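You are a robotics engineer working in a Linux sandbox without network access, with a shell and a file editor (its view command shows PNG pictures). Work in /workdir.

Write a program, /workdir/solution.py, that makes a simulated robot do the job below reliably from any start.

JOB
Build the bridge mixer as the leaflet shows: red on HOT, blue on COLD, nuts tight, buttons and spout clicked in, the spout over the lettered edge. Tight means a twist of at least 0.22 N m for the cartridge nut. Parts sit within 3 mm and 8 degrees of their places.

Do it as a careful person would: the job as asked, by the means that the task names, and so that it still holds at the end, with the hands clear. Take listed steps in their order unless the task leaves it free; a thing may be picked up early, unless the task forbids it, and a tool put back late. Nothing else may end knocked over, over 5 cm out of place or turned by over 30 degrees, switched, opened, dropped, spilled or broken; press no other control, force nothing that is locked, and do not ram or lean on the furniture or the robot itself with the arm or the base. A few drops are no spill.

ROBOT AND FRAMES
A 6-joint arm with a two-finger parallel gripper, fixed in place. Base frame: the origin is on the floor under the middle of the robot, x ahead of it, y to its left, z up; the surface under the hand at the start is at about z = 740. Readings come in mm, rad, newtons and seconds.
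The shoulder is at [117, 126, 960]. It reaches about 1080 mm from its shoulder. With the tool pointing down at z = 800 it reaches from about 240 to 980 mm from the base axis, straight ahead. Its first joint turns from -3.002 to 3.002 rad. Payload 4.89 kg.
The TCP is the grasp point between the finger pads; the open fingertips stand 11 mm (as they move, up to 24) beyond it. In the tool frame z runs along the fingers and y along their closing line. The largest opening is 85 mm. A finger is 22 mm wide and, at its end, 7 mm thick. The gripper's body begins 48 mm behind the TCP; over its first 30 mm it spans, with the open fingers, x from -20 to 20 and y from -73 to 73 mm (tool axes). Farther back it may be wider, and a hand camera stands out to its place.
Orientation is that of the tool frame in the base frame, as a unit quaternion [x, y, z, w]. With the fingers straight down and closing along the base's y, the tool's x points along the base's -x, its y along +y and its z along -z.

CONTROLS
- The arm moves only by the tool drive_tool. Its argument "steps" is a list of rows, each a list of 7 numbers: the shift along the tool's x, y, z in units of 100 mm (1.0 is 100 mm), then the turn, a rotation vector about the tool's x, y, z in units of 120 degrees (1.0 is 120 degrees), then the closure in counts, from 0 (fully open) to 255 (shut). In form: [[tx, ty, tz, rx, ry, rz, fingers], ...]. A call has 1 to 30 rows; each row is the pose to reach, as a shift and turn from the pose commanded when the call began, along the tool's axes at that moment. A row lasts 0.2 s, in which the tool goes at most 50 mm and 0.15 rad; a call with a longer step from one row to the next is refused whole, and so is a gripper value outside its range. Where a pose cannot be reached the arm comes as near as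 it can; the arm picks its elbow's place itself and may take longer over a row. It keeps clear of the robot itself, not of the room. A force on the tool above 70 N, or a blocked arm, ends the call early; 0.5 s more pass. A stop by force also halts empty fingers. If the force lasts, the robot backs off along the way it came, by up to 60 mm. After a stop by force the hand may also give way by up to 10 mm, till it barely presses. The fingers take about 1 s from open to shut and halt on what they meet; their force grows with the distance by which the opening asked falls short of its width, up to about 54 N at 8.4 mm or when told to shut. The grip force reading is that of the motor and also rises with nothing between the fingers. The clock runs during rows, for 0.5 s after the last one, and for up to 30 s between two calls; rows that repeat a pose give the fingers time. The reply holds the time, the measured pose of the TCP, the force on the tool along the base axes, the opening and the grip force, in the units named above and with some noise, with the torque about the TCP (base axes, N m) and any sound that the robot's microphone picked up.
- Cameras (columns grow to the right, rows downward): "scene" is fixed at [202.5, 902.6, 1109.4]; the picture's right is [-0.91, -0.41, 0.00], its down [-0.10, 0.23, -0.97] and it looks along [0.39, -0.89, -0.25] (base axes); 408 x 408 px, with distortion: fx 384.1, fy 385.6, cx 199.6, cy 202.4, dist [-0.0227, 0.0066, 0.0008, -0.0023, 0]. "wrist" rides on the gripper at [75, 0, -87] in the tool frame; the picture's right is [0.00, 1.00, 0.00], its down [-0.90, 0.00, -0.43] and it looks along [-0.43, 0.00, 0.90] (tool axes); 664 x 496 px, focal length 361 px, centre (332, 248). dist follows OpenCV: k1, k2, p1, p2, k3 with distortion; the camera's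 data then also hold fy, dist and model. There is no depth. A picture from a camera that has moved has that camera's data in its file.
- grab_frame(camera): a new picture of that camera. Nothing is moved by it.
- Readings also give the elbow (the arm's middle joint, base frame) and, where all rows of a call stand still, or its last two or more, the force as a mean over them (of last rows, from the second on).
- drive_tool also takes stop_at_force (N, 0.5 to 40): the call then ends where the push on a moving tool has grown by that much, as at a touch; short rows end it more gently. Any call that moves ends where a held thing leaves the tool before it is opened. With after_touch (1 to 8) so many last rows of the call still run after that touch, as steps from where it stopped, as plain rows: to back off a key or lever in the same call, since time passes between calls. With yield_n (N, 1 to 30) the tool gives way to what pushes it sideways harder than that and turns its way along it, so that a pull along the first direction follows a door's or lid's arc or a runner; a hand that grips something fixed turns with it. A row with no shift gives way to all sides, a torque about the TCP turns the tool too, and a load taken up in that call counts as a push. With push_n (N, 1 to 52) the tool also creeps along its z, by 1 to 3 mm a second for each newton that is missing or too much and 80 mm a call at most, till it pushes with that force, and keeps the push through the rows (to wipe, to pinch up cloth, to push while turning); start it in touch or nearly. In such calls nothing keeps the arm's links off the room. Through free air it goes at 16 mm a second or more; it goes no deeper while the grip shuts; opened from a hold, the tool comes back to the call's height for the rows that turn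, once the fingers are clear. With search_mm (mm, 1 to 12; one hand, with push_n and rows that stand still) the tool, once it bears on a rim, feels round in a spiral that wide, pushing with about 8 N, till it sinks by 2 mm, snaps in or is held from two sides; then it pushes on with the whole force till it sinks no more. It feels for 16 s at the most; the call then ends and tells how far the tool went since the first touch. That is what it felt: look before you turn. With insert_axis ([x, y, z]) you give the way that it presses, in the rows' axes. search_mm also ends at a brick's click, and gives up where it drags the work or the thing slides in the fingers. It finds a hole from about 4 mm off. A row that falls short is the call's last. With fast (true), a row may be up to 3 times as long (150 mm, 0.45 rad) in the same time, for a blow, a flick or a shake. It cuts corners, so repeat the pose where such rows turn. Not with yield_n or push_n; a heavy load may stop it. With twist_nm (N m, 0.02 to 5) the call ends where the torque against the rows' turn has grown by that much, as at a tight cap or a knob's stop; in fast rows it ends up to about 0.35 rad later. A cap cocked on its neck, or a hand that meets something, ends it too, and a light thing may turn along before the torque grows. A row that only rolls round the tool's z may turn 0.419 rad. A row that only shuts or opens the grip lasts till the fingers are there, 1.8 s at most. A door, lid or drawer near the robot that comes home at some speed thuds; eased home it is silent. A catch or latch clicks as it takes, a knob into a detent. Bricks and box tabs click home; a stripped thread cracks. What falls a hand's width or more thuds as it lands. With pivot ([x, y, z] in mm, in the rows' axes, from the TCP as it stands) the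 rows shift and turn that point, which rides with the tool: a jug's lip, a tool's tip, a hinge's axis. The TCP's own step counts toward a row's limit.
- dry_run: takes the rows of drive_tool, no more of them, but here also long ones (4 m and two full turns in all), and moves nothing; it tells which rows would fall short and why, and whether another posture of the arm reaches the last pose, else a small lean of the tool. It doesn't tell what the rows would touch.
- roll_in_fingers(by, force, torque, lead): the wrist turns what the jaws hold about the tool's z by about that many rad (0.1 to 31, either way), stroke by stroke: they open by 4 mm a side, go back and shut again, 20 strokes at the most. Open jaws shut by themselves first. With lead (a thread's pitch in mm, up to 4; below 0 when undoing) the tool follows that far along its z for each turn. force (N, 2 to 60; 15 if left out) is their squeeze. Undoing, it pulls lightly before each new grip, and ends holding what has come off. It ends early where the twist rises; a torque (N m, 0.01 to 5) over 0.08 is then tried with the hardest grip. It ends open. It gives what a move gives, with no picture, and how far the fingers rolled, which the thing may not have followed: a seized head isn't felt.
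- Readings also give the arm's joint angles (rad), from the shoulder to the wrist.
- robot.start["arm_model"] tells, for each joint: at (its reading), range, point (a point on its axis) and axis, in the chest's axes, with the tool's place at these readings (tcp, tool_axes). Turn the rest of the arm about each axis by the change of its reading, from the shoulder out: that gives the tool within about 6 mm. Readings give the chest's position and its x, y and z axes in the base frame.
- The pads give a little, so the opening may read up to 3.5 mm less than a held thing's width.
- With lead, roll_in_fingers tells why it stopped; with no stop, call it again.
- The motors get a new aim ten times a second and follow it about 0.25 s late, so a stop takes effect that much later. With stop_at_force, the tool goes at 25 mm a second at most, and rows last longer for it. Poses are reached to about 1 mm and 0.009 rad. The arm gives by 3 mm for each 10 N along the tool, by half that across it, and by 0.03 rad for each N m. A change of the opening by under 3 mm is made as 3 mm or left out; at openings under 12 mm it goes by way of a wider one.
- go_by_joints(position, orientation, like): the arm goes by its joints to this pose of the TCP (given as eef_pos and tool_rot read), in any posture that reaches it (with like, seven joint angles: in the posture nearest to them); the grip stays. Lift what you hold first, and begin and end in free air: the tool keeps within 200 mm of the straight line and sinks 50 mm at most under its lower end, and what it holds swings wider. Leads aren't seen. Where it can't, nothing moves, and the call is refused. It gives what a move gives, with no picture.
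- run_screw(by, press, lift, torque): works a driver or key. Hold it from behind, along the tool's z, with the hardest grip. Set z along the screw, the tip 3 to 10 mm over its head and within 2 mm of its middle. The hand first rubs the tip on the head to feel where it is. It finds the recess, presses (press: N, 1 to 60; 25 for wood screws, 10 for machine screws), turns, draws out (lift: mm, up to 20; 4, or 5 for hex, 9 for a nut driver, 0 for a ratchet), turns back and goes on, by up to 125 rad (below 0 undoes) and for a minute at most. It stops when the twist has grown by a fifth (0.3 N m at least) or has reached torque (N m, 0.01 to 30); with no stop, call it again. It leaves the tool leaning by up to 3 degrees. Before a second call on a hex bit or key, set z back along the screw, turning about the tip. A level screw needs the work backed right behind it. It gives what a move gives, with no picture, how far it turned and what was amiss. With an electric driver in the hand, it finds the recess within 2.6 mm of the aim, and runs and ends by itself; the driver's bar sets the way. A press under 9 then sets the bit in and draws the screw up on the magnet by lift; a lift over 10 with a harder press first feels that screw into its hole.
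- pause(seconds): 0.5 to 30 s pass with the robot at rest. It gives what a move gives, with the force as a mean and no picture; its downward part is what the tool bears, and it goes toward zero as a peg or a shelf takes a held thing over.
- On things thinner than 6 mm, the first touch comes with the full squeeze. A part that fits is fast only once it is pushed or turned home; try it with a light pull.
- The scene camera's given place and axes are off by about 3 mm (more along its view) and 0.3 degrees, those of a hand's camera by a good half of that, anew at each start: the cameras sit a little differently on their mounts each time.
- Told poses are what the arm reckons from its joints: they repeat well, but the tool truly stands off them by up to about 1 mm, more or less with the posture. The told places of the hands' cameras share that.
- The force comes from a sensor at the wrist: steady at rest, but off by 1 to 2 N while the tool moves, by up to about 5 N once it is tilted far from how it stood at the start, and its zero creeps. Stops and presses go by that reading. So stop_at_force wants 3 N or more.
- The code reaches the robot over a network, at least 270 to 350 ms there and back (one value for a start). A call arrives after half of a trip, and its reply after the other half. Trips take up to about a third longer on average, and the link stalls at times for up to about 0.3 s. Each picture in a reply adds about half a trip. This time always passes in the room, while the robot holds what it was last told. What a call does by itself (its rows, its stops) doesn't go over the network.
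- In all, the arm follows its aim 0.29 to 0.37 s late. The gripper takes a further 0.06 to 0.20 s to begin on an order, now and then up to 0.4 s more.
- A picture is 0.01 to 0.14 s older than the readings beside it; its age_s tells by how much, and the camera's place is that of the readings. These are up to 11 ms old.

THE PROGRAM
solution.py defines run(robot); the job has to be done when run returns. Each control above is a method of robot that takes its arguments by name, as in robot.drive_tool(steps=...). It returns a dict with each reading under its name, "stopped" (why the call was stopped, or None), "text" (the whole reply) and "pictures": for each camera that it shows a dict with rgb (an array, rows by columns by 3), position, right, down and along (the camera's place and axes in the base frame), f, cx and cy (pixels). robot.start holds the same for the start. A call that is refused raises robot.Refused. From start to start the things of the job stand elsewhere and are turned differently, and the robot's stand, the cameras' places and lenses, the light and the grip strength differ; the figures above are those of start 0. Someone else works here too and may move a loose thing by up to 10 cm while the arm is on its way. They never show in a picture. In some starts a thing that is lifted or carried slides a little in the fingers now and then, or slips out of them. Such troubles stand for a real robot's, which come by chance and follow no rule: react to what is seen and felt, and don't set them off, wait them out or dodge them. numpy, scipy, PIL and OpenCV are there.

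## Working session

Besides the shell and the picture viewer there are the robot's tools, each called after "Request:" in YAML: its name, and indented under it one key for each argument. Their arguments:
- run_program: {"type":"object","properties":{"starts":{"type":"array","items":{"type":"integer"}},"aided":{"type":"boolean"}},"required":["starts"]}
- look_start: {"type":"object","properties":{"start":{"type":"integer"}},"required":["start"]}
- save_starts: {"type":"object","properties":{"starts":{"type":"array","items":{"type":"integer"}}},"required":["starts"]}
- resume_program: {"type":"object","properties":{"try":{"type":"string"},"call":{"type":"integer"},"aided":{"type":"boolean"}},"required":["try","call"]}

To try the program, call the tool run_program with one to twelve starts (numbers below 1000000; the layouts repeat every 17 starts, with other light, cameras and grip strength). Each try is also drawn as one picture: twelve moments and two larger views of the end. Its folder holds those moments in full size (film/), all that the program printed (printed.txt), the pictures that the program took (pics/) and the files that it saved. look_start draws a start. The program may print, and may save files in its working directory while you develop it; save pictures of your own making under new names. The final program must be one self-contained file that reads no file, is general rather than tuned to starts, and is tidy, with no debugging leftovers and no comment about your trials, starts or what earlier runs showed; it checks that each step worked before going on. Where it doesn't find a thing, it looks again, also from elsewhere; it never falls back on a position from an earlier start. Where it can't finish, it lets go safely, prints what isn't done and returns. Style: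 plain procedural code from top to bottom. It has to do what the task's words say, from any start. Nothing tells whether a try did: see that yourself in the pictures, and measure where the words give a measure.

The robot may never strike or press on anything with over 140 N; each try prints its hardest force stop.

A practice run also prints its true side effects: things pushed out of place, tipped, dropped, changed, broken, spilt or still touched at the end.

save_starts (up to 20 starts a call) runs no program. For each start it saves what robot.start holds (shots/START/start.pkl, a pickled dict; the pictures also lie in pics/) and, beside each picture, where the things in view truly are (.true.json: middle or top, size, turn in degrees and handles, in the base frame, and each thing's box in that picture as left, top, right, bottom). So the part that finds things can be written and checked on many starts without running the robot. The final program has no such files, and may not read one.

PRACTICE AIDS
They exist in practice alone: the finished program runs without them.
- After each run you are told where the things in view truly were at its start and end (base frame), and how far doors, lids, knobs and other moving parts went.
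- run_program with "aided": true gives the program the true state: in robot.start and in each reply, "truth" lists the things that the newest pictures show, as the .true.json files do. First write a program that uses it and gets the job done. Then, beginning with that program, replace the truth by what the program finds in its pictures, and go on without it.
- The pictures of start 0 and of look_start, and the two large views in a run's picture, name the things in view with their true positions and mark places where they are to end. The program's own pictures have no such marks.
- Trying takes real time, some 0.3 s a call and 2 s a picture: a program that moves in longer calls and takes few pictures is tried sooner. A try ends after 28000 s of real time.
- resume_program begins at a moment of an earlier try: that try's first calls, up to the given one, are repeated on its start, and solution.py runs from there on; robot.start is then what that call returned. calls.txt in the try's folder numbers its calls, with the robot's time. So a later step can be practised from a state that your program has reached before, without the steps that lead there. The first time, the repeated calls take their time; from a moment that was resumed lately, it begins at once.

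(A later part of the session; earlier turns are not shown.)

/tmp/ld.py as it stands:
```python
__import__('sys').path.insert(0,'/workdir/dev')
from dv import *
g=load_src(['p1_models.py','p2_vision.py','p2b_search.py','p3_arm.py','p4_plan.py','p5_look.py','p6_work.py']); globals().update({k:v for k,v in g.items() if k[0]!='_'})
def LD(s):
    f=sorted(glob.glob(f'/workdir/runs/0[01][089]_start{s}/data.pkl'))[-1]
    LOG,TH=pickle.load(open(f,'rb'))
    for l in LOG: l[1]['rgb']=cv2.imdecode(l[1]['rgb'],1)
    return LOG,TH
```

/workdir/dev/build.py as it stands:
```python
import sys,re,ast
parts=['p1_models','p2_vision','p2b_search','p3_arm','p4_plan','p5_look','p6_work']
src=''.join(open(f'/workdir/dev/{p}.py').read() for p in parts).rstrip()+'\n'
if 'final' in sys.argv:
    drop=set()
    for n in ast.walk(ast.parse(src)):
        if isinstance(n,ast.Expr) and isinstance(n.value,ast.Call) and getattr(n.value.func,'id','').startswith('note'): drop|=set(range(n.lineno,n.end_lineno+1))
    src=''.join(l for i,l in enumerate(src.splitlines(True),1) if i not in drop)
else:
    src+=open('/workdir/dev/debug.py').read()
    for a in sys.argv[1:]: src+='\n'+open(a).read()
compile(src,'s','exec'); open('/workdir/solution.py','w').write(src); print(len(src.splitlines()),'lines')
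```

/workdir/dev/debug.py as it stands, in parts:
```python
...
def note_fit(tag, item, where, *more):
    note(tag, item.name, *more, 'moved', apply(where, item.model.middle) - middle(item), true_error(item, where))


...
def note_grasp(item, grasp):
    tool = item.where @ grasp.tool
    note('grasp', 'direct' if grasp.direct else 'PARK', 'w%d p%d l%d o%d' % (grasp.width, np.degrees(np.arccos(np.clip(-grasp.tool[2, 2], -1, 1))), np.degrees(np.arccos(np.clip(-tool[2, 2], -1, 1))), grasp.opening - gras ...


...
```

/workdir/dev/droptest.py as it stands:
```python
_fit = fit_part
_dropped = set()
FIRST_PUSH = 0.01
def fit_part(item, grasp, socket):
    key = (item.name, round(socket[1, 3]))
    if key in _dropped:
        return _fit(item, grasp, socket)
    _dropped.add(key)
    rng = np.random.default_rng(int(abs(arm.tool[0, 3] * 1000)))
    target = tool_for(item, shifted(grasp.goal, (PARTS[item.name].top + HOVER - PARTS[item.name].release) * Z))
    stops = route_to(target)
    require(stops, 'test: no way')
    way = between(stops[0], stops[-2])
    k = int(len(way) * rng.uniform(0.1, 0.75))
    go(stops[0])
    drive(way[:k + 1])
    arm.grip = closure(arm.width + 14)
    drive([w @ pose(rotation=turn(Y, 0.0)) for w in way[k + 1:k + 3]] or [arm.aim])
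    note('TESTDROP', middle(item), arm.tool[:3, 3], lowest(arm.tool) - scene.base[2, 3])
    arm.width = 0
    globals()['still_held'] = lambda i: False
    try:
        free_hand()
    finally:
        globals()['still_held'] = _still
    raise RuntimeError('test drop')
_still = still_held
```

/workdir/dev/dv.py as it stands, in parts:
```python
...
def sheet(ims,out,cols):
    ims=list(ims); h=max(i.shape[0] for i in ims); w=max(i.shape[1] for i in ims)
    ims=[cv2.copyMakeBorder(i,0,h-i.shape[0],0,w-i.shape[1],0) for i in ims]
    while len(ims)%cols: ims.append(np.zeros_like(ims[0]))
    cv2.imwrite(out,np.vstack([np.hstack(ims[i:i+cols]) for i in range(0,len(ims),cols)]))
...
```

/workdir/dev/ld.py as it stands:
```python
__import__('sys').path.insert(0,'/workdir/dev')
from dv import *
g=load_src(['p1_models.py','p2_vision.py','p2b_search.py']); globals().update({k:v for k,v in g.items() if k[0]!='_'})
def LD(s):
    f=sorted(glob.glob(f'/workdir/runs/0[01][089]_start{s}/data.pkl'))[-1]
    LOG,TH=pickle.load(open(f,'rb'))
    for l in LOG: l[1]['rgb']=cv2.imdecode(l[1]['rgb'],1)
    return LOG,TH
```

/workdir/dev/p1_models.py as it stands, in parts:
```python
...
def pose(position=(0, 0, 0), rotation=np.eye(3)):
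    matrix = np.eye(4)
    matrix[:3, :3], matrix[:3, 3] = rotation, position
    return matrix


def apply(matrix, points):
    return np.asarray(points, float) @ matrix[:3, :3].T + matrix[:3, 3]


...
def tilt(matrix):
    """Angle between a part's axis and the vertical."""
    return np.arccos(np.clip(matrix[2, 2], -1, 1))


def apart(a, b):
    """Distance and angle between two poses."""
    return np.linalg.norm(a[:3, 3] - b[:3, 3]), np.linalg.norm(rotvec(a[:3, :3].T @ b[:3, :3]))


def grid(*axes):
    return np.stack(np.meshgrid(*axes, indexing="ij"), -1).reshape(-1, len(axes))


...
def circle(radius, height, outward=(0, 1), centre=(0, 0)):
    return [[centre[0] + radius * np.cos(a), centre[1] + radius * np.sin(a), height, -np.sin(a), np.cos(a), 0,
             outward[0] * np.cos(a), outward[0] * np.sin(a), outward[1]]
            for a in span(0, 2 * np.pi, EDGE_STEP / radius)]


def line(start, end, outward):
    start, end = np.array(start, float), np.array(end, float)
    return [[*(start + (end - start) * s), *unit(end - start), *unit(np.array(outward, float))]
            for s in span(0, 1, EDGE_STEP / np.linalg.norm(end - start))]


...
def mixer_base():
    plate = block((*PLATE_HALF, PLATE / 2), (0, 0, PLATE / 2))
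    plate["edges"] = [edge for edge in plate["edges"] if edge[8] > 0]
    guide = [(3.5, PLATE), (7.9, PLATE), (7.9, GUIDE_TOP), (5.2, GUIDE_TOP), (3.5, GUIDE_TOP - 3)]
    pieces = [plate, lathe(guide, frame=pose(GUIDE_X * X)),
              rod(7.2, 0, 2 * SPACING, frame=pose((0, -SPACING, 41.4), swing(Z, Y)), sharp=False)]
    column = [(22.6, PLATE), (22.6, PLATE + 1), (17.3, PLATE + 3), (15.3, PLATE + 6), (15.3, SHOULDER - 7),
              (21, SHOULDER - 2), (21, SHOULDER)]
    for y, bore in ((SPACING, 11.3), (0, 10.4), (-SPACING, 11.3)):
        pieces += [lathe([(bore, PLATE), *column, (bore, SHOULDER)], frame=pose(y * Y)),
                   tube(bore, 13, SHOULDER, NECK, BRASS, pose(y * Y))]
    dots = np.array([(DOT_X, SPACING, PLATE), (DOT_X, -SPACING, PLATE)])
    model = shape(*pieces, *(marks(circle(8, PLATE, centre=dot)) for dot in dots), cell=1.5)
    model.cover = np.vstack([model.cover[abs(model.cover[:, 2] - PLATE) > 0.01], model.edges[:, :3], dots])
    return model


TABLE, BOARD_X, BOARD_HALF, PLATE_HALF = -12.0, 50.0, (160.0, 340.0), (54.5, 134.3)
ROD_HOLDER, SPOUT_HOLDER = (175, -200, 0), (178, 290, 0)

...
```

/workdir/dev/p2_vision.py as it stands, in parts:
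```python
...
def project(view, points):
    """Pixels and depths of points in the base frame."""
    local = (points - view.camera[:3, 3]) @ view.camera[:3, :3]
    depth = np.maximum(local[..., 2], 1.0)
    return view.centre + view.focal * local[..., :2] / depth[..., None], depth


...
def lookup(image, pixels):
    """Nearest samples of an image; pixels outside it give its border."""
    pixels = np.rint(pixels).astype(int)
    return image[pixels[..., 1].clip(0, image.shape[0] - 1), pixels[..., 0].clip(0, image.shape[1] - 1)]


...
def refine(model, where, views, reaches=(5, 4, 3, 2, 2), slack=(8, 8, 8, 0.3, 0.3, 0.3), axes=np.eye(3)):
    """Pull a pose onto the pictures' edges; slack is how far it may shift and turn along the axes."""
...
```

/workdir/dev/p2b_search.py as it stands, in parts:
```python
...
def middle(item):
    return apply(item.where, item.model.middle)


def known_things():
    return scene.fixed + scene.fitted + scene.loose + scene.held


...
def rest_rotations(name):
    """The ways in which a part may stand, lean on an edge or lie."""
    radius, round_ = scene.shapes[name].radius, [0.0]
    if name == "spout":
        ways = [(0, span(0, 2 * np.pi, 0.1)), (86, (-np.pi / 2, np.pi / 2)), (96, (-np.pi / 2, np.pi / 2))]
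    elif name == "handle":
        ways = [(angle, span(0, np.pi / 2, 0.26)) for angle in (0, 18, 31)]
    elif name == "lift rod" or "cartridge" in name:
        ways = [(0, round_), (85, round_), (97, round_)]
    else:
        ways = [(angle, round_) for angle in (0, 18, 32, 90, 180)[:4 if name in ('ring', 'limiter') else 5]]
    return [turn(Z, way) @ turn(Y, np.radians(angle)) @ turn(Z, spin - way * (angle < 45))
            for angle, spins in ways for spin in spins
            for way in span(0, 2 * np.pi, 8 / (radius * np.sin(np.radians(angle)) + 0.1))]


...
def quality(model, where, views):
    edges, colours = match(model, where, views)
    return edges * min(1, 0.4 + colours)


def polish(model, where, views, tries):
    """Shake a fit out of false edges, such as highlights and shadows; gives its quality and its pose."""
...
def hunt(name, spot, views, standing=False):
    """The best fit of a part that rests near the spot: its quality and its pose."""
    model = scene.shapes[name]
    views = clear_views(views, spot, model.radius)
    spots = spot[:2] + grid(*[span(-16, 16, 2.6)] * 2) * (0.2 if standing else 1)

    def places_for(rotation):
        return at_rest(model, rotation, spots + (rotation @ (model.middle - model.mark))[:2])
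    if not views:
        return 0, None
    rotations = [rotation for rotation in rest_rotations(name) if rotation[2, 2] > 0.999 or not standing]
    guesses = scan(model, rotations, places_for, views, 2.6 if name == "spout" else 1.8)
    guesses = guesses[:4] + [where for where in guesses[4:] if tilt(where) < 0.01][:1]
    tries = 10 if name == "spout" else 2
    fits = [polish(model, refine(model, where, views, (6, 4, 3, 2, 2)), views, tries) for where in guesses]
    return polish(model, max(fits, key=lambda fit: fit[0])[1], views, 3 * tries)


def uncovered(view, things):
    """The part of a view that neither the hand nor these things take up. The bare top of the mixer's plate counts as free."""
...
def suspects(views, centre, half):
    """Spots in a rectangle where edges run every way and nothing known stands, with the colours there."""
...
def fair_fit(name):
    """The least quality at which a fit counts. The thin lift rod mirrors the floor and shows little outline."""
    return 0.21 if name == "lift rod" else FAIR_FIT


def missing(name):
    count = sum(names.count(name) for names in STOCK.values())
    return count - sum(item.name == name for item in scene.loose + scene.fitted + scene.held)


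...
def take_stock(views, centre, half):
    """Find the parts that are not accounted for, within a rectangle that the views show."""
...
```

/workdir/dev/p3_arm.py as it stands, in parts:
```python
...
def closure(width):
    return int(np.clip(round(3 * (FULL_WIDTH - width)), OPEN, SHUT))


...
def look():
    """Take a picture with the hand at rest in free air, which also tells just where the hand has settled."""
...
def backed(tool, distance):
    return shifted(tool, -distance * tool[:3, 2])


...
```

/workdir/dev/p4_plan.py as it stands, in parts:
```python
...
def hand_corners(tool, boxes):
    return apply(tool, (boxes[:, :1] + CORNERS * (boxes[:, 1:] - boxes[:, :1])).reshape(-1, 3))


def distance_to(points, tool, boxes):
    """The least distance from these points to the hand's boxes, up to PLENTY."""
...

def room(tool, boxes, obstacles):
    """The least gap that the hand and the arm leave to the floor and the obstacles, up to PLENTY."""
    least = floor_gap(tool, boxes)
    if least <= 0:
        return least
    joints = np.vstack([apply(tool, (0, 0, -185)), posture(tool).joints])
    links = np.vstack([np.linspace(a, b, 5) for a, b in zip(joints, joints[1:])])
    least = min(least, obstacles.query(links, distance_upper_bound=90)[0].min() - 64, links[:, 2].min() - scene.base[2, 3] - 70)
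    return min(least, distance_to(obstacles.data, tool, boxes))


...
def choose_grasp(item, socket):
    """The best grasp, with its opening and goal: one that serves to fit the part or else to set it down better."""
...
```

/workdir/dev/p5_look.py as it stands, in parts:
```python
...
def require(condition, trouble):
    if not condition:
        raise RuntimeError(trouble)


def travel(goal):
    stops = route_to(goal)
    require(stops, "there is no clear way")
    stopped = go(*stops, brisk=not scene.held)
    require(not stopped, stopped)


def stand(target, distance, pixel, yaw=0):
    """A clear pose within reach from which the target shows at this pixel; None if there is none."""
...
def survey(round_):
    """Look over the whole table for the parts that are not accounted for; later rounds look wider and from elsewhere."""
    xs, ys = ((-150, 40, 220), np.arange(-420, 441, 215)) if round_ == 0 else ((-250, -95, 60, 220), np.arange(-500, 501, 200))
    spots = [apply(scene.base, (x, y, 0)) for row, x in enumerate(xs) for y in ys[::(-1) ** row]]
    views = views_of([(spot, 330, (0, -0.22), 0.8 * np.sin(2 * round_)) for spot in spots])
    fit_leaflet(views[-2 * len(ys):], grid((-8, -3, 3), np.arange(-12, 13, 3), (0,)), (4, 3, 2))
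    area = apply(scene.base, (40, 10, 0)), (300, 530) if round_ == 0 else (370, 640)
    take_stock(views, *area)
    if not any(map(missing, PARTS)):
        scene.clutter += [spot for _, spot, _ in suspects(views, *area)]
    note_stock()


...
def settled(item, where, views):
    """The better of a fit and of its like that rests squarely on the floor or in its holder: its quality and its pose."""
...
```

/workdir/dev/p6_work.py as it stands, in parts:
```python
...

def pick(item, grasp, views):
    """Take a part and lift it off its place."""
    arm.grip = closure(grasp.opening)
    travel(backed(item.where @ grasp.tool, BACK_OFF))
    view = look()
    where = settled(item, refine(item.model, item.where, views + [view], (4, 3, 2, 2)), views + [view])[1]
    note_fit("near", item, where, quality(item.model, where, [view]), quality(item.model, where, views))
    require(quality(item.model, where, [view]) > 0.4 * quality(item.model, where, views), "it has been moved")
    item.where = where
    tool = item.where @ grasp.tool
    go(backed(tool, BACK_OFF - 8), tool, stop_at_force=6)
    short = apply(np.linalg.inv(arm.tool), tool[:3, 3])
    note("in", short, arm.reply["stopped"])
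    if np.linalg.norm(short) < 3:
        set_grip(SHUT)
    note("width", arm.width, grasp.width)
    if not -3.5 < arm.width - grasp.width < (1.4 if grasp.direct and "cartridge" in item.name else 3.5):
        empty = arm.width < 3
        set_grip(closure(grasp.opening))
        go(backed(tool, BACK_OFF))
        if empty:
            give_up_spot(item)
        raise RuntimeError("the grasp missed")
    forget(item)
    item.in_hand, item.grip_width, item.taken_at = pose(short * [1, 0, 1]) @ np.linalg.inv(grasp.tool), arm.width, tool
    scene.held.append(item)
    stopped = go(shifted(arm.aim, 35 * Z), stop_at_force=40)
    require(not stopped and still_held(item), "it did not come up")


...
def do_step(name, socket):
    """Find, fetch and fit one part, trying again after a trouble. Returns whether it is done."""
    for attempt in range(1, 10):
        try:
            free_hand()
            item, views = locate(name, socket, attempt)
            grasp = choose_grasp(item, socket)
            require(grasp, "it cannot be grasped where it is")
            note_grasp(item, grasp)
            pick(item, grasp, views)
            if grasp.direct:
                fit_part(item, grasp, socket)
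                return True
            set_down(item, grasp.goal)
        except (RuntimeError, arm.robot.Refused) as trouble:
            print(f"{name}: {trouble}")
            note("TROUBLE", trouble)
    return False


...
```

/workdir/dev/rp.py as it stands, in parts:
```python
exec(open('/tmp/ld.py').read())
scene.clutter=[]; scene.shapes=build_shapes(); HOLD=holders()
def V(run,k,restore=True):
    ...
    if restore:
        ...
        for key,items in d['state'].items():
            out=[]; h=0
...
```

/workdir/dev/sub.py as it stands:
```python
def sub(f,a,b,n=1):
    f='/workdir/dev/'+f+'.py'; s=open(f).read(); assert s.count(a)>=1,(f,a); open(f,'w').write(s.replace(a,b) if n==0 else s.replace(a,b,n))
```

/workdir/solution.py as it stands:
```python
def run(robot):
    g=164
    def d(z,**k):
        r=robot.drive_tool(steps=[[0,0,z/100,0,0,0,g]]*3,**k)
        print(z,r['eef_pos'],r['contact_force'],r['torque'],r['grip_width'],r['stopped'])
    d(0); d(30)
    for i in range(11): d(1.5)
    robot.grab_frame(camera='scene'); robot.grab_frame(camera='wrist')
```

View /tmp/a.png

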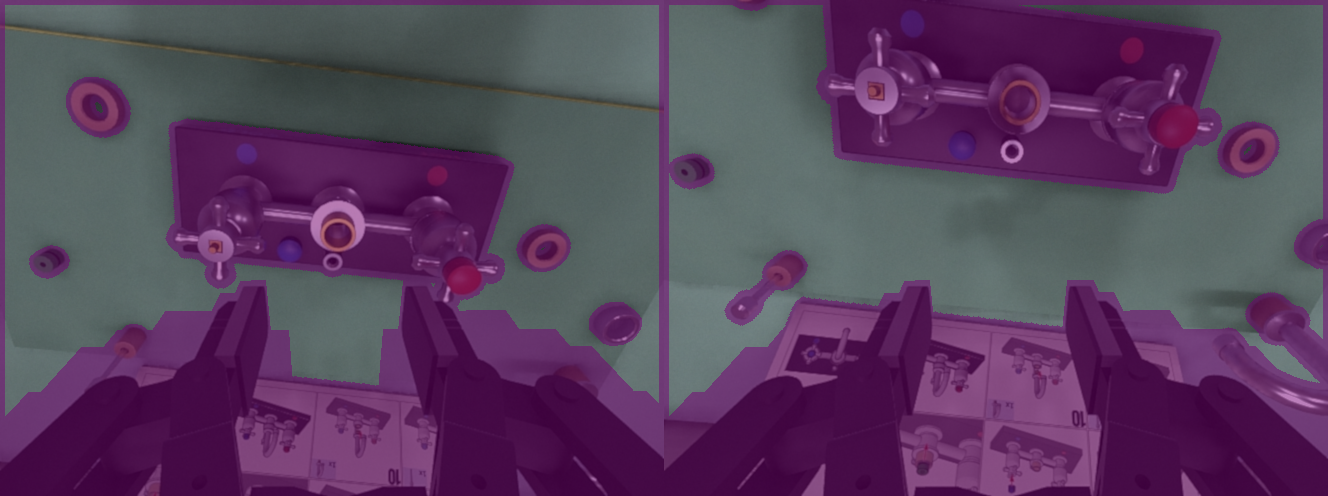

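```bash
cd /workdir && export OMP_NUM_THREADS=1 OPENBLAS_NUM_THREADS=1 && python3 - <<'E'
exec(open('dev/sub.py').read())
sub('p1_models','''    model.cover = np.vstack([model.cover[abs(model.cover[:, 2] - PLATE) > 0.01], model.edges[:, :3], dots])
''','''    bare = np.isclose(model.cover[:, 2], PLATE) | np.isclose(model.cover[:, 2], 0)
    model.cover = np.vstack([model.cover[~bare], model.edges[:, :3], dots])
''')
sub('p2b_search','''        ways = [(angle, round_) for angle in (0, 18, 32, 90, 180)[:4 if name in ('ring', 'limiter') else 5]]
''','''        ways = [(angle, round_) for angle in (0, 18, 32, 90, 140, 160, 180) if angle <= 90 or name not in REVERSIBLE]
''')
sub('p2b_search','''    guesses = guesses[:4] + [where for where in guesses[4:] if tilt(where) < 0.01][:1]
    tries = 10 if name == "spout" else 2
    fits = [polish(model, refine(model, where, views, (6, 4, 3, 2, 2)), views, tries) for where in guesses]
    return polish(model, max(fits, key=lambda fit: fit[0])[1], views, 3 * tries)
''','''    first = guesses[:4] + [where for where in guesses[4:] if tilt(where) < 0.01][:1]
    tries = 10 if name == "spout" else 2
    fits = [polish(model, refine(model, where, views, (6, 4, 3, 2, 2)), views, tries) for where in first]
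    if 0.6 * fair_fit(name) < max(fit for fit, _ in fits) < 1.4 * fair_fit(name):
        fits += [polish(model, refine(model, where, views, (6, 4, 3, 2)), views, 0) for where in guesses[4:24]]
    return polish(model, max(fits, key=lambda fit: fit[0])[1], views, 3 * tries)
''')
sub('p6_work','''def pick(item, grasp, views):
    """Take a part and lift it off its place."""
    arm.grip = closure(grasp.opening)
    travel(backed(item.where @ grasp.tool, BACK_OFF))
    view = look()
    where = settled(item, refine(item.model, item.where, views + [view], (4, 3, 2, 2)), views + [view])[1]
    note_fit("near", item, where, quality(item.model, where, [view]), quality(item.model, where, views))
    require(quality(item.model, where, [view]) > 0.4 * quality(item.model, where, views), "it has been moved")
    item.where = where
    tool''','''def approach(item, socket, views):
    """Bring the open hand before a part and measure it once more, choosing anew if that matters. Returns the grasp."""
    for _ in range(3):
        grasp = choose_grasp(item, socket)
        require(grasp, "it cannot be grasped where it is")
        note_grasp(item, grasp)
        arm.grip = closure(grasp.opening)
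        travel(backed(item.where @ grasp.tool, BACK_OFF))
        views = views + [look()]
        where = settled(item, refine(item.model, item.where, views, (4, 3, 2, 2)), views)[1]
        note_fit("near", item, where, quality(item.model, where, views[-1:]), quality(item.model, where, views[:-1]))
        require(quality(item.model, where, views[-1:]) > 0.4 * quality(item.model, where, views[:-1]), "it has been moved")
        shift, twist = apart(item.where @ grasp.tool, where @ grasp.tool)
        item.where = where
        if shift < 2 and twist < 0.08:
            break
    return grasp


def pick(item, grasp):
    """Take a part and lift it off its place."""
    tool''')
sub('p6_work','''            grasp = choose_grasp(item, socket)
            require(grasp, "it cannot be grasped where it is")
            note_grasp(item, grasp)
            pick(item, grasp, views)
''','''            grasp = approach(item, socket, views)
            pick(item, grasp)
''')
E
python3 - <<'E'
exec(open('dev/rp.py').read())
vs=[V('013_start5',k) for k in (273,274,275,276)]
s=suspects(vs,np.array([790,40,752.]),(160,170))
for e in s[:12]: print(e[0],e[1].round(),round(e[2],3))
ims=[]
for v in vs[1:3]:
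    im=v.rgb[...,::-1].copy(); fr=uncovered(v,known_things()); im[~fr]=im[~fr]//2+[60,0,60]; ims.append(im)
sheet(ims,'/tmp/a.png',2)
m=scene.shapes['shroud']
for ks,c in (((177,178),(797,-277,760)),((185,186),(532,-176,760)),((221,222),(532,-176,760)),((187,188,189,190),(532,-176,760))):
    vs=[V('013_start5',k) for k in ks]; scene.loose=[i for i in scene.loose if i.name!='shroud']
    t0=time.time(); f,w=hunt('shroud',np.array(c)+(4.,-3,0),vs); print(round(f,2),np.degrees(tilt(w)).round(),(apply(w,m.middle)-c).round(1),time.time()-t0)
for run in ('013_start5','013_start7'):
    vs=[V(run,k) for k in range(9,24)]; scene.loose=[]; t0=time.time()
    take_stock(vs,apply(scene.base,(40,10,0)),(300,530)); print(time.time()-t0,[n for n in PARTS if missing(n)])
    print([(i.name,middle(i).round().tolist()) for i in scene.loose])
    s=suspects(vs,apply(scene.base,(40,10,0)),(300,530)); print([(e[0],e[1].round().tolist(),round(float(e[2]),2)) for e in s])
E
```

```text
3 [792.  48. 784.] 0.32
0 [792.  48. 784.] 0.317
0 [742. -32. 784.] 0.215
0 [738. 122. 784.] 0.186
0 [738.  48. 784.] 0.156
0.55 136.0 [-0.7  0.9 -1.7] 0.9388744831085205
0.46 90.0 [ 0.1  1.  -0.8] 1.449573040008545
0.46 90.0 [ 0.1  1.  -0.9] 1.349454402923584
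0.44 87.0 [ 0.1  1.4 -1. ] 1.947361707687378
74.86237668991089 []
[('spout', [938.0, 336.0, 816.0]), ('lift rod', [933.0, -115.0, 792.0]), ('blue button', [932.0, 200.0, 757.0]), ('red button', [904.0, 125.0, 757.0]), ('limiter', [846.0, -182.0, 759.0]), ('blue cartridge', [942.0, 243.0, 785.0]), ('red cartridge', [595.0, -241.0, 751.0]), ('nut', [597.0, 202.0, 746.0]), ('nut', [734.0, -268.0, 753.0]), ('ring', [856.0, 391.0, 758.0]), ('shroud', [672.0, 350.0, 768.0]), ('handle', [775.0, 448.0, 748.0]), ('shroud', [785.0, -85.0, 768.0]), ('handle', [896.0, -264.0, 755.0])]
[(0, [647.0, -252.0, 751.0], 0.27), (0, [652.0, 423.0, 763.0], 0.23), (0, [952.0, 408.0, 763.0], 0.21), (0, [962.0, -252.0, 763.0], 0.18), (0, [657.0, 383.0, 763.0], 0.18), (0, [747.0, 203.0, 784.0], 0.17), (0, [702.0, -262.0, 751.0], 0.17), (0, [627.0, -212.0, 751.0], 0.16), (0, [932.0, 268.0, 763.0], 0.16), (0, [722.0, 98.0, 784.0], 0.16), (0, [657.0, 318.0, 763.0], 0.16), (0, [737.0, 438.0, 751.0], 0.15)]
115.04235363006592 []
[('lift rod', [935.0, -116.0, 796.0]), ('blue button', [931.0, 157.0, 759.0]), ('red button', [941.0, 82.0, 759.0]), ('limiter', [815.0, -149.0, 761.0]), ('blue cartridge', [864.0, 131.0, 788.0]), ('red cartridge', [603.0, -210.0, 775.0]), ('nut', [669.0, 244.0, 760.0]), ('nut', [676.0, -264.0, 757.0]), ('spout', [882.0, 445.0, 758.0]), ('handle', [803.0, -225.0, 762.0]), ('shroud', [721.0, 440.0, 765.0]), ('ring', [912.0, 332.0, 761.0]), ('handle', [796.0, 351.0, 762.0]), ('shroud', [941.0, -10.0, 769.0])]
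[(0, [653.0, 422.0, 765.0], 0.22), (0, [683.0, 437.0, 753.0], 0.21), (0, [803.0, 437.0, 753.0], 0.21), (0, [908.0, 437.0, 753.0], 0.17), (0, [958.0, -253.0, 765.0], 0.17), (0, [583.0, -223.0, 753.0], 0.17), (0, [728.0, 107.0, 786.0], 0.16), (0, [728.0, 47.0, 786.0], 0.16), (0, [778.0, -248.0, 765.0], 0.16), (1, [648.0, 157.0, 753.0], 0.06), (1, [648.0, 117.0, 753.0], 0.05)]
```

View /tmp/a.png

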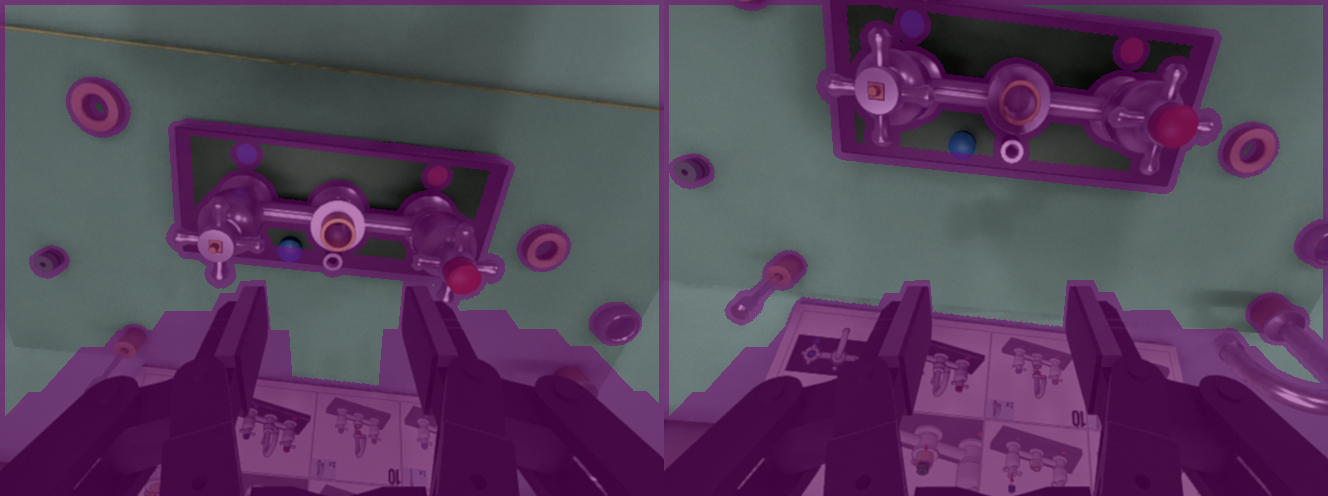

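```bash
cd /workdir && export OMP_NUM_THREADS=1 OPENBLAS_NUM_THREADS=1 && python3 - <<'E'
exec(open('dev/rp.py').read())
vs=[V('013_start5',k) for k in (273,274,275,276)]
take_stock(vs,np.array([790,40,752.]),(160,170))
it=[i for i in scene.loose if i.name=='blue button'][0]
t0=time.time(); gr=choose_grasp(it,scene.base@pose(COLD)); print(middle(it),gr and (gr.direct,gr.width,gr.opening),time.time()-t0)
# top-down mosaic of a wide survey
for run,ks in (('013_start7',range(127,175)),):
    xs,ys=np.arange(200,1400,3.),np.arange(-1000,1200,3.)
    P=np.c_[grid(xs,ys),np.full(len(xs)*len(ys),740.)]
    best=np.zeros(len(P)); img=np.zeros((len(P),3),np.uint8)
    for k in ks:
        v=V(run,k); px,d=project(v,P); w=lookup(v.free,px)*(d>2)/np.linalg.norm(P-v.camera[:3,3],axis=1); m=w>best; img[m]=lookup(v.rgb,px[m]); best[m]=w[m]
    im=img.reshape(len(xs),len(ys),3)[::-1,::-1,::-1].copy(); im=cv2.resize(im,None,fx=2,fy=2)
    for y in range(-1000,1200,200): cv2.putText(im,str(y),(int((1200-y)/1.5),15),0,0.45,(0,255,255)); cv2.line(im,(int((1200-y)/1.5),0),(int((1200-y)/1.5),25),(0,255,255))
    for x in range(200,1400,100): cv2.putText(im,str(x),(0,int((1400-x)/1.5)),0,0.45,(0,255,255)); cv2.line(im,(0,int((1400-x)/1.5)),(45,int((1400-x)/1.5)),(0,255,255))
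    cv2.imwrite('/tmp/a.png',im)
E
```

```text
[797.35882253  48.15286662 779.48480762] (False, 21.0, 31.0) 5.24326229095459
```

View /tmp/a.png

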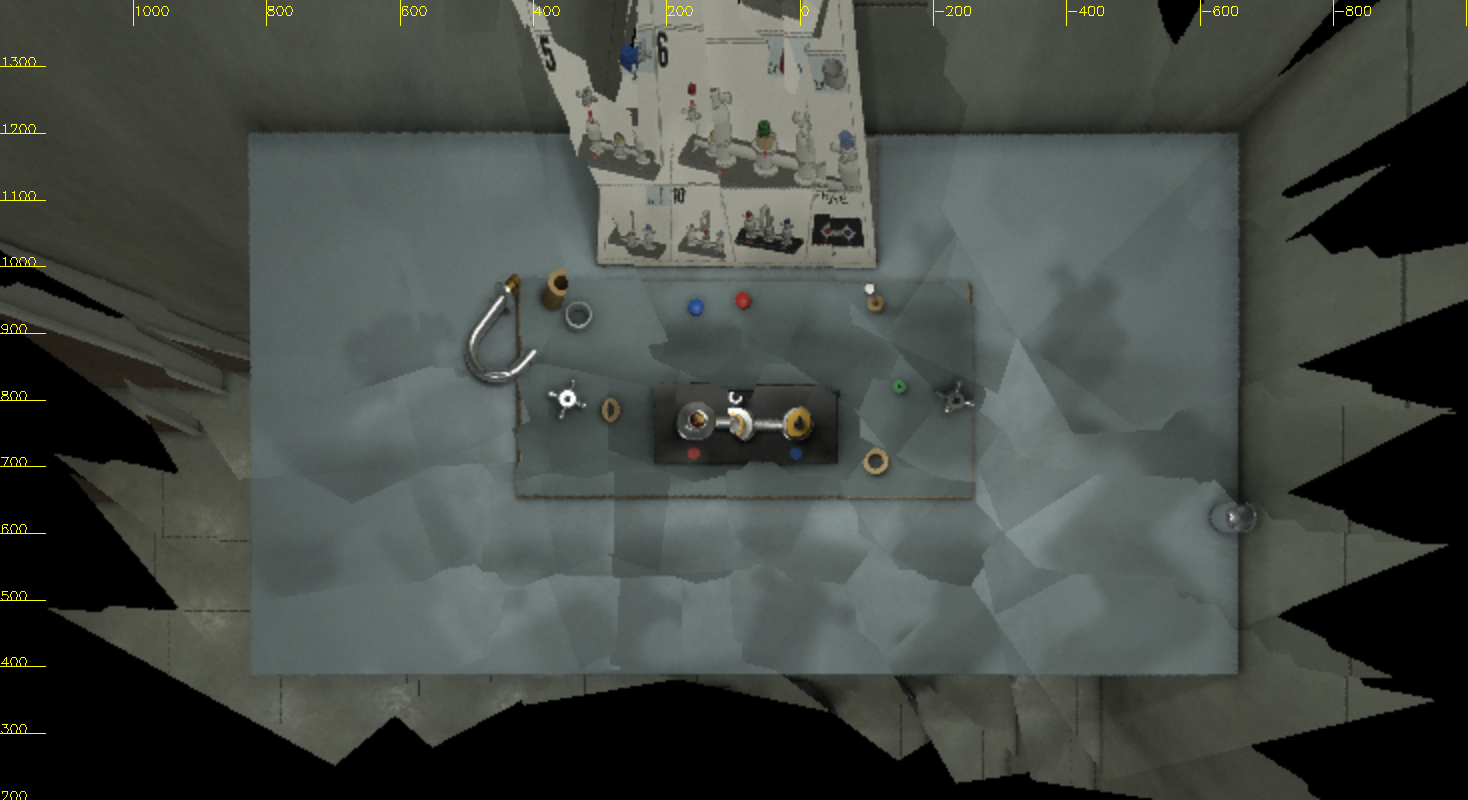

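```bash
cd /workdir && export OMP_NUM_THREADS=1 OPENBLAS_NUM_THREADS=1 && python3 - <<'E'
exec(open('dev/sub.py').read())
sub('p1_models','''TABLE, BOARD_X, BOARD_HALF, PLATE_HALF = -12.0, 50.0, (160.0, 340.0), (54.5, 134.3)
''','''TABLE, TABLE_X, TABLE_HALF = -12.0, 35.0, (405.0, 740.0)
BOARD_X, BOARD_HALF, PLATE_HALF = 50.0, (160.0, 340.0), (54.5, 134.3)
''')
sub('p4_plan','''def room(tool, boxes, obstacles):
    """The least gap that the hand and the arm leave to the floor and the obstacles, up to PLENTY."""
''','''def wall_gap(points):
    """How far these points keep inside the table's back and ends, where walls may stand."""
    x, y = ((points[:, :2] - scene.base[:2, 3]) @ scene.base[:2, :2]).T
    return min(TABLE_X + TABLE_HALF[0] - x.max(), TABLE_HALF[1] - abs(y).max())


def room(tool, boxes, obstacles):
    """The least gap that the hand and the arm leave to the floor, the walls and the obstacles, up to PLENTY."""
''')
sub('p4_plan','''    return min(least, distance_to(obstacles.data, tool, boxes))''','''    return min(least, wall_gap(links) - 64, wall_gap(hand_corners(tool, boxes)), distance_to(obstacles.data, tool, boxes))''')
sub('p5_look','''    xs, ys = ((-150, 40, 220), np.arange(-420, 441, 215)) if round_ == 0 else ((-250, -95, 60, 220), np.arange(-500, 501, 200))
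''','''    xs, ys = ((-150, 40, 220), np.arange(-420, 441, 215)) if round_ == 0 else ((-250, -95, 60, 220), np.arange(-560, 561, 224))
''')
sub('p5_look','''    area = apply(scene.base, (40, 10, 0)), (300, 530) if round_ == 0 else (370, 640)
''','''    area = apply(scene.base, (TABLE_X, 0, 0)), (300, 540) if round_ == 0 else TABLE_HALF
''')
E
python3 - <<'E'
exec(open('dev/rp.py').read())
vs=[V('013_start7',k) for k in range(127,151)]
area=apply(scene.base,(TABLE_X,0,0)),TABLE_HALF
s=suspects(vs,*area); print([(e[0],e[1].round().tolist(),round(float(e[2]),2)) for e in s][:12])
take_stock(vs,*area); print([n for n in PARTS if missing(n)])
for it in [i for i in scene.loose if i.name=='shroud']:
    print(middle(it),np.degrees(tilt(it.where)))
    print([stand(middle(it),165+1.5*it.model.radius,p,0) is not None for p in ((-0.33,-0.35),(0.33,-0.1))])
    gr=choose_grasp(it,scene.base@pose(COLD)); print(gr and (gr.direct,gr.width,gr.opening,(it.where@gr.tool).round(1)))
# table edges in other runs
for run,ks in (('013_start5',range(277,325)),('012_start9',range(9,24)),('012_start14',range(9,24)),('012_start4',range(9,24))):
    xs,ys=np.arange(200,1400,3.),np.arange(-1000,1200,3.)
    P=np.c_[grid(xs,ys),np.full(len(xs)*len(ys),740.)]
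    best=np.zeros(len(P)); img=np.zeros((len(P),3),np.uint8)
    for k in ks:
        v=V(run,k); px,d=project(v,P); w=lookup(v.free,px)*(d>2)/np.linalg.norm(P-v.camera[:3,3],axis=1); m=w>best; img[m]=lookup(v.rgb,px[m]); best[m]=w[m]
    im=img.reshape(len(xs),len(ys),3)[::-1,::-1,::-1].copy()
    for sx,sy in grid((-1,1),(-1,-0.5,0,0.5,1)):
        c=apply(scene.base,(TABLE_X+sx*TABLE_HALF[0],sy*TABLE_HALF[1],0)); cv2.circle(im,(int((1200-c[1])/3),int((1400-c[0])/3)),2,(0,255,255),-1)
    globals().setdefault('IM',[]).append(im)
sheet(IM,'/tmp/a.png',2)
E
```

```text
[(0, [603.0, -643.0, 753.0], 0.39), (0, [653.0, 422.0, 765.0], 0.26), (0, [653.0, -248.0, 765.0], 0.19), (0, [478.0, 822.0, 753.0], 0.19), (0, [883.0, 817.0, 753.0], 0.18), (0, [808.0, 437.0, 753.0], 0.18), (0, [1193.0, -653.0, 753.0], 0.18), (0, [843.0, 822.0, 753.0], 0.18), (0, [908.0, 437.0, 753.0], 0.16), (0, [393.0, -268.0, 753.0], 0.16), (0, [733.0, 202.0, 786.0], 0.16), (0, [728.0, 122.0, 786.0], 0.15)]
[]
[ 622.26297381 -630.22276553  766.30356556] 2.371708217034278
[True, True]
(False, 42, 58, array([[-0.000e+00,  1.000e+00, -0.000e+00,  6.228e+02],
       [ 9.000e-01, -0.000e+00, -5.000e-01, -6.206e+02],
       [-5.000e-01, -0.000e+00, -9.000e-01,  7.802e+02],
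       [ 0.000e+00,  0.000e+00,  0.000e+00,  1.000e+00]]))
```

View /tmp/a.png

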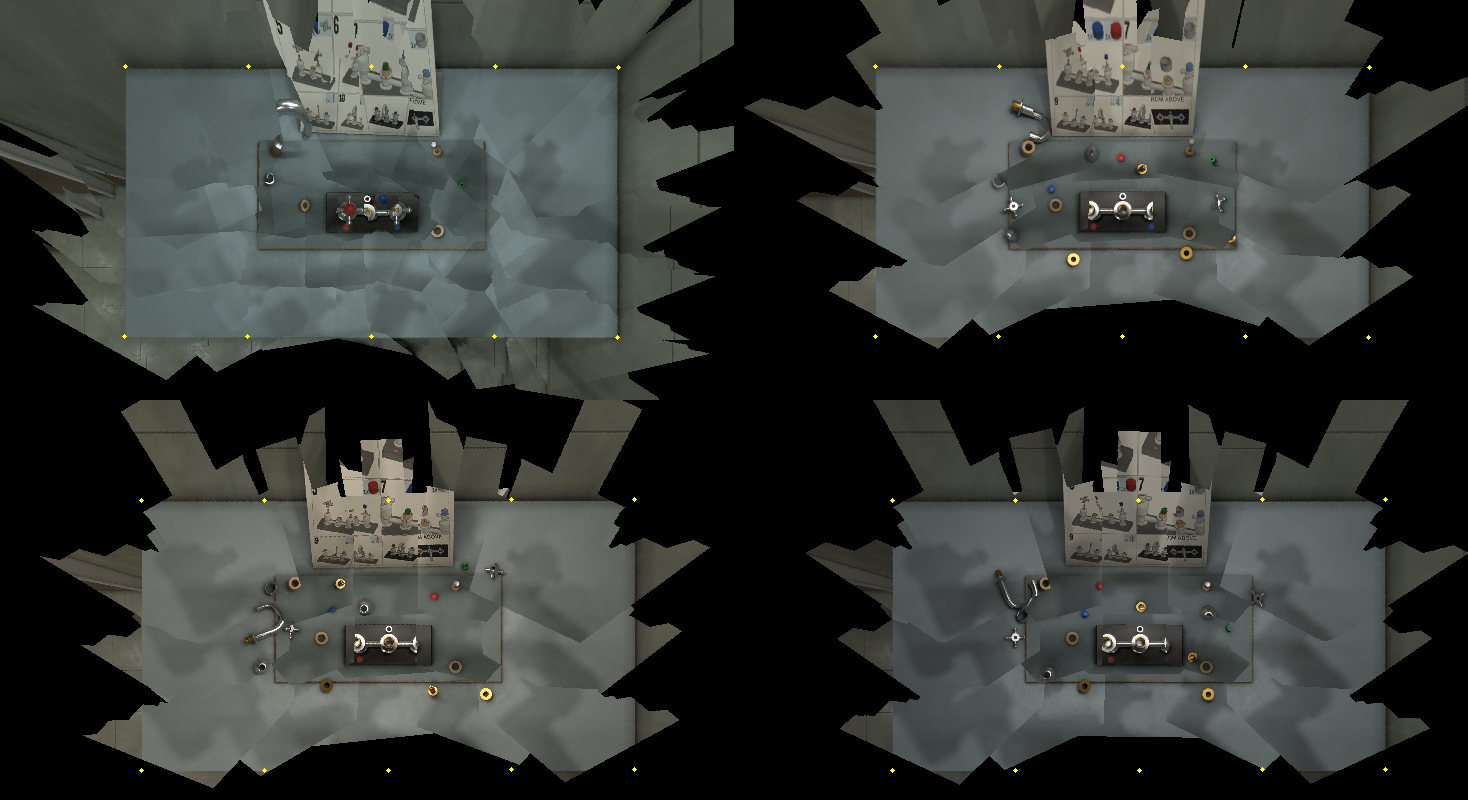

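```bash
cd /workdir && sed -i "s/    if key in _dropped:/    if key in _dropped or item.name not in ('blue button', 'limiter', 'ring', 'lift rod', 'spout'):/" dev/droptest.py && cat >> dev/droptest.py <<'E'
_survey = survey
_n = [0]
def survey(round_):
    _n[0] += 1
    require(_n[0] < 6, 'test: too many surveys')
    _survey(round_)
E
python3 dev/build.py dev/droptest.py
```

```text
1776 lines
```

Request:
run_program:
  starts: [8,10,11,12]
  aided: true

```text
start 8: the program ran to its end; ended at 677 s after 304 calls; force stops 0; side effects: none; picture: runs/015_start8/film.png
truly, at the start (base frame, mm): red cartridge middle [626.0, -83.0, 787.0], turned -84.0 degrees; tap shroud middle [589.0, 409.0, 764.0], turned -83.0 degrees; cross handle middle [723.0, 397.0, 761.0], turned -160.0 degrees; blue cartridge middle [879.0, 199.0, 787.0], turned 60.0 degrees; tap shroud middle [815.0, 70.0, 769.0], turned 97.0 degrees; cross handle middle [780.0, -208.0, 761.0], turned 176.0 degrees; flow limiter middle [908.0, -198.0, 760.0], turned -174.0 degrees; spout ring middle [835.0, 387.0, 760.0], turned -99.0 degrees; lift rod middle [885.0, -115.0, 793.0], turned -90.0 degrees; cartridge nut middle [563.0, 244.0, 748.0], turned 131.0 degrees; red button middle [804.0, 175.0, 758.0], turned 118.0 degrees; cartridge nut middle [589.0, -149.0, 755.0], turned -120.0 degrees; swan-neck spout middle [903.0, 440.0, 758.0], turned -132.0 degrees
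truly, at the end (base frame, mm): tap shroud middle [710.0, 7.0, 827.0], turned -83.0 degrees; cross handle middle [710.0, 164.0, 855.0], turned -180.0 degrees; blue cartridge middle [710.0, 7.0, 835.0], turned 89.0 degrees; tap shroud middle [709.0, 163.0, 827.0], turned 116.0 degrees; cross handle middle [709.0, 7.0, 855.0], turned 180.0 degrees; flow limiter middle [908.0, -198.0, 760.0], turned -174.0 degrees; spout ring middle [835.0, 387.0, 760.0], turned -99.0 degrees; lift rod middle [885.0, -115.0, 793.0], turned -90.0 degrees; red button middle [710.0, 163.0, 871.0], turned 117.0 degrees; blue button middle [776.0, -2.0, 762.0], turned -134.0 degrees; swan-neck spout middle [903.0, 440.0, 758.0], turned -132.0 degrees; mixer base middle [710.0, 85.0, 789.0], turned -90.0 degrees; mixer board middle [760.0, 85.0, 758.0], turned -90.0 degrees; mixer leaflet middle [1045.0, 106.0, 873.0], turned -90.0 degrees
blue button: test drop
blue button: it cannot be grasped where it is
blue button: it cannot be grasped where it is
blue button: it cannot be grasped where it is
blue button: it cannot be grasped where it is
blue button: it cannot be grasped where it is
blue button: it cannot be grasped where it is
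blue button: it cannot be grasped where it is
blue button: it cannot be grasped where it is
Not done: blue button, limiter, ring, lift rod, spout

start 10: the program ran to its end; ended at 1366 s after 608 calls; force stops 0; side effects: none; picture: runs/015_start10/film.png
truly, at the start (base frame, mm): red cartridge middle [644.0, -101.0, 787.0], turned 9.0 degrees; tap shroud middle [574.0, 362.0, 769.0], turned -57.0 degrees; cross handle middle [724.0, 345.0, 761.0], turned -109.0 degrees; blue cartridge middle [772.0, 206.0, 787.0], turned -140.0 degrees; tap shroud middle [769.0, -33.0, 769.0], turned 177.0 degrees; cross handle middle [813.0, -198.0, 761.0], turned 177.0 degrees; flow limiter middle [888.0, -160.0, 748.0], turned -91.0 degrees; spout ring middle [787.0, 433.0, 756.0], turned -28.0 degrees; lift rod middle [835.0, -115.0, 793.0], turned -90.0 degrees; cartridge nut middle [504.0, 309.0, 748.0], turned -33.0 degrees; red button middle [801.0, 30.0, 758.0], turned -156.0 degrees; cartridge nut middle [596.0, -264.0, 756.0], turned 122.0 degrees; blue button middle [801.0, 308.0, 758.0], turned -5.0 degrees; swan-neck spout middle [671.0, 455.0, 760.0], turned 90.0 degrees
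truly, at the end (base frame, mm): tap shroud middle [660.0, 163.0, 827.0], turned -62.0 degrees; cross handle middle [660.0, 163.0, 855.0], turned 180.0 degrees; tap shroud middle [659.0, 7.0, 827.0], turned 156.0 degrees; cross handle middle [659.0, 7.0, 855.0], turned 90.0 degrees; spout ring middle [660.0, 86.0, 818.0], turned 2.0 degrees; lift rod middle [694.0, 85.0, 815.0], turned 71.0 degrees; red button middle [660.0, 163.0, 871.0], turned -141.0 degrees; blue button middle [660.0, 7.0, 871.0], turned -1.0 degrees; swan-neck spout middle [623.0, 85.0, 870.0], turned -89.0 degrees; mixer base middle [660.0, 85.0, 789.0], turned -90.0 degrees; mixer board middle [710.0, 85.0, 758.0], turned -90.0 degrees; mixer leaflet middle [985.0, 85.0, 873.0], turned -90.0 degrees
handle: the grasp missed
blue button: test drop
limiter: test drop
ring: test drop
lift rod: test drop
lift rod: the grasp missed
lift rod: it cannot be grasped where it is
spout: test drop
The mixer is built.

start 11: the program ran to its end; ended at 759 s after 313 calls; force stops 0; side effects: none; picture: runs/015_start11/film.png
truly, at the start (base frame, mm): red cartridge middle [688.0, -356.0, 775.0], turned -54.0 degrees; tap shroud middle [675.0, 323.0, 762.0], turned -144.0 degrees; cross handle middle [909.0, 260.0, 761.0], turned 163.0 degrees; blue cartridge middle [914.0, 124.0, 787.0], turned -55.0 degrees; tap shroud middle [985.0, -142.0, 769.0], turned 51.0 degrees; cross handle middle [838.0, -369.0, 753.0], turned 103.0 degrees; spout ring middle [954.0, 334.0, 756.0], turned 95.0 degrees; lift rod middle [985.0, -215.0, 793.0], turned -90.0 degrees; cartridge nut middle [657.0, -91.0, 748.0], turned 70.0 degrees; red button middle [933.0, -234.0, 758.0], turned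 77.0 degrees; cartridge nut middle [659.0, -281.0, 748.0], turned -164.0 degrees; blue button middle [946.0, 41.0, 758.0], turned -45.0 degrees; swan-neck spout middle [1050.0, 308.0, 754.0], turned 134.0 degrees; mixer base middle [810.0, -15.0, 789.0], turned -90.0 degrees; mixer board middle [860.0, -15.0, 758.0], turned -90.0 degrees
truly, at the end (base frame, mm): tap shroud middle [810.0, -93.0, 827.0], turned -137.0 degrees; cross handle middle [810.0, 63.0, 855.0], turned 90.0 degrees; blue cartridge middle [810.0, -93.0, 835.0], turned 1.0 degrees; tap shroud middle [810.0, 63.0, 827.0], turned 70.0 degrees; cross handle middle [810.0, -93.0, 855.0], turned 90.0 degrees; flow limiter middle [896.0, -368.0, 748.0], turned -4.0 degrees; spout ring middle [954.0, 334.0, 756.0], turned 96.0 degrees; lift rod middle [985.0, -215.0, 793.0], turned -90.0 degrees; red button middle [810.0, 63.0, 871.0], turned 83.0 degrees; blue button middle [843.0, -59.0, 780.0], turned -66.0 degrees; swan-neck spout middle [1050.0, 308.0, 754.0], turned 134.0 degrees; mixer base middle [810.0, -15.0, 789.0], turned -90.0 degrees; mixer board middle [860.0, -15.0, 758.0], turned -90.0 degrees; mixer leaflet middle [1144.0, -17.0, 873.0], turned -92.0 degrees
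blue button: test drop
blue button: it cannot be grasped where it is
blue button: it cannot be grasped where it is
blue button: it cannot be grasped where it is
blue button: it cannot be grasped where it is
blue button: it cannot be grasped where it is
blue button: it cannot be grasped where it is
blue button: it cannot be grasped where it is
blue button: it cannot be grasped where it is
Not done: blue button, limiter, ring, lift rod, spout

start 12: the program ran to its end; ended at 721 s after 321 calls; force stops 0; side effects: none; picture: runs/015_start12/film.png
truly, at the start (base frame, mm): red cartridge middle [667.0, -86.0, 787.0], turned 45.0 degrees; tap shroud middle [632.0, 455.0, 763.0], turned -49.0 degrees; cross handle middle [787.0, 466.0, 761.0], turned -23.0 degrees; blue cartridge middle [885.0, 122.0, 787.0], turned 174.0 degrees; tap shroud middle [935.0, 53.0, 769.0], turned 45.0 degrees; cross handle middle [942.0, -211.0, 758.0], turned 170.0 degrees; flow limiter middle [844.0, -120.0, 760.0], turned -172.0 degrees; spout ring middle [843.0, 365.0, 760.0], turned 38.0 degrees; lift rod middle [935.0, -65.0, 793.0], turned -90.0 degrees; cartridge nut middle [619.0, 341.0, 748.0], turned -83.0 degrees; red button middle [824.0, -54.0, 758.0], turned 33.0 degrees; cartridge nut middle [729.0, -100.0, 760.0], turned -72.0 degrees; blue button middle [922.0, 262.0, 758.0], turned -178.0 degrees; swan-neck spout middle [962.0, 477.0, 758.0], turned 59.0 degrees
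truly, at the end (base frame, mm): tap shroud middle [759.0, 57.0, 827.0], turned -53.0 degrees; cross handle middle [760.0, 214.0, 855.0], turned -90.0 degrees; blue cartridge middle [760.0, 57.0, 835.0], turned 90.0 degrees; tap shroud middle [760.0, 213.0, 827.0], turned 45.0 degrees; cross handle middle [942.0, -218.0, 756.0], turned 156.0 degrees; flow limiter middle [844.0, -120.0, 760.0], turned -172.0 degrees; spout ring middle [843.0, 365.0, 760.0], turned 38.0 degrees; lift rod middle [935.0, -65.0, 793.0], turned -90.0 degrees; red button middle [824.0, -54.0, 758.0], turned 33.0 degrees; blue button middle [922.0, 262.0, 758.0], turned -178.0 degrees; swan-neck spout middle [962.0, 477.0, 758.0], turned 59.0 degrees; mixer leaflet middle [1090.0, 159.0, 873.0], turned -89.0 degrees; mixer board middle [810.0, 135.0, 758.0], turned -90.0 degrees; mixer base middle [760.0, 135.0, 789.0], turned -90.0 degrees
shroud: stopped in row 10: the held thing left the tool; the commanded pose is now the measured one
handle: the grasp missed
handle: the grasp missed
handle: the grasp missed
handle: the grasp missed
handle: the grasp missed
handle: the grasp missed
handle: the grasp missed
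handle: the grasp missed
handle: the grasp missed
Not done: handle, red button, blue button, limiter, ring, lift rod, spout
```

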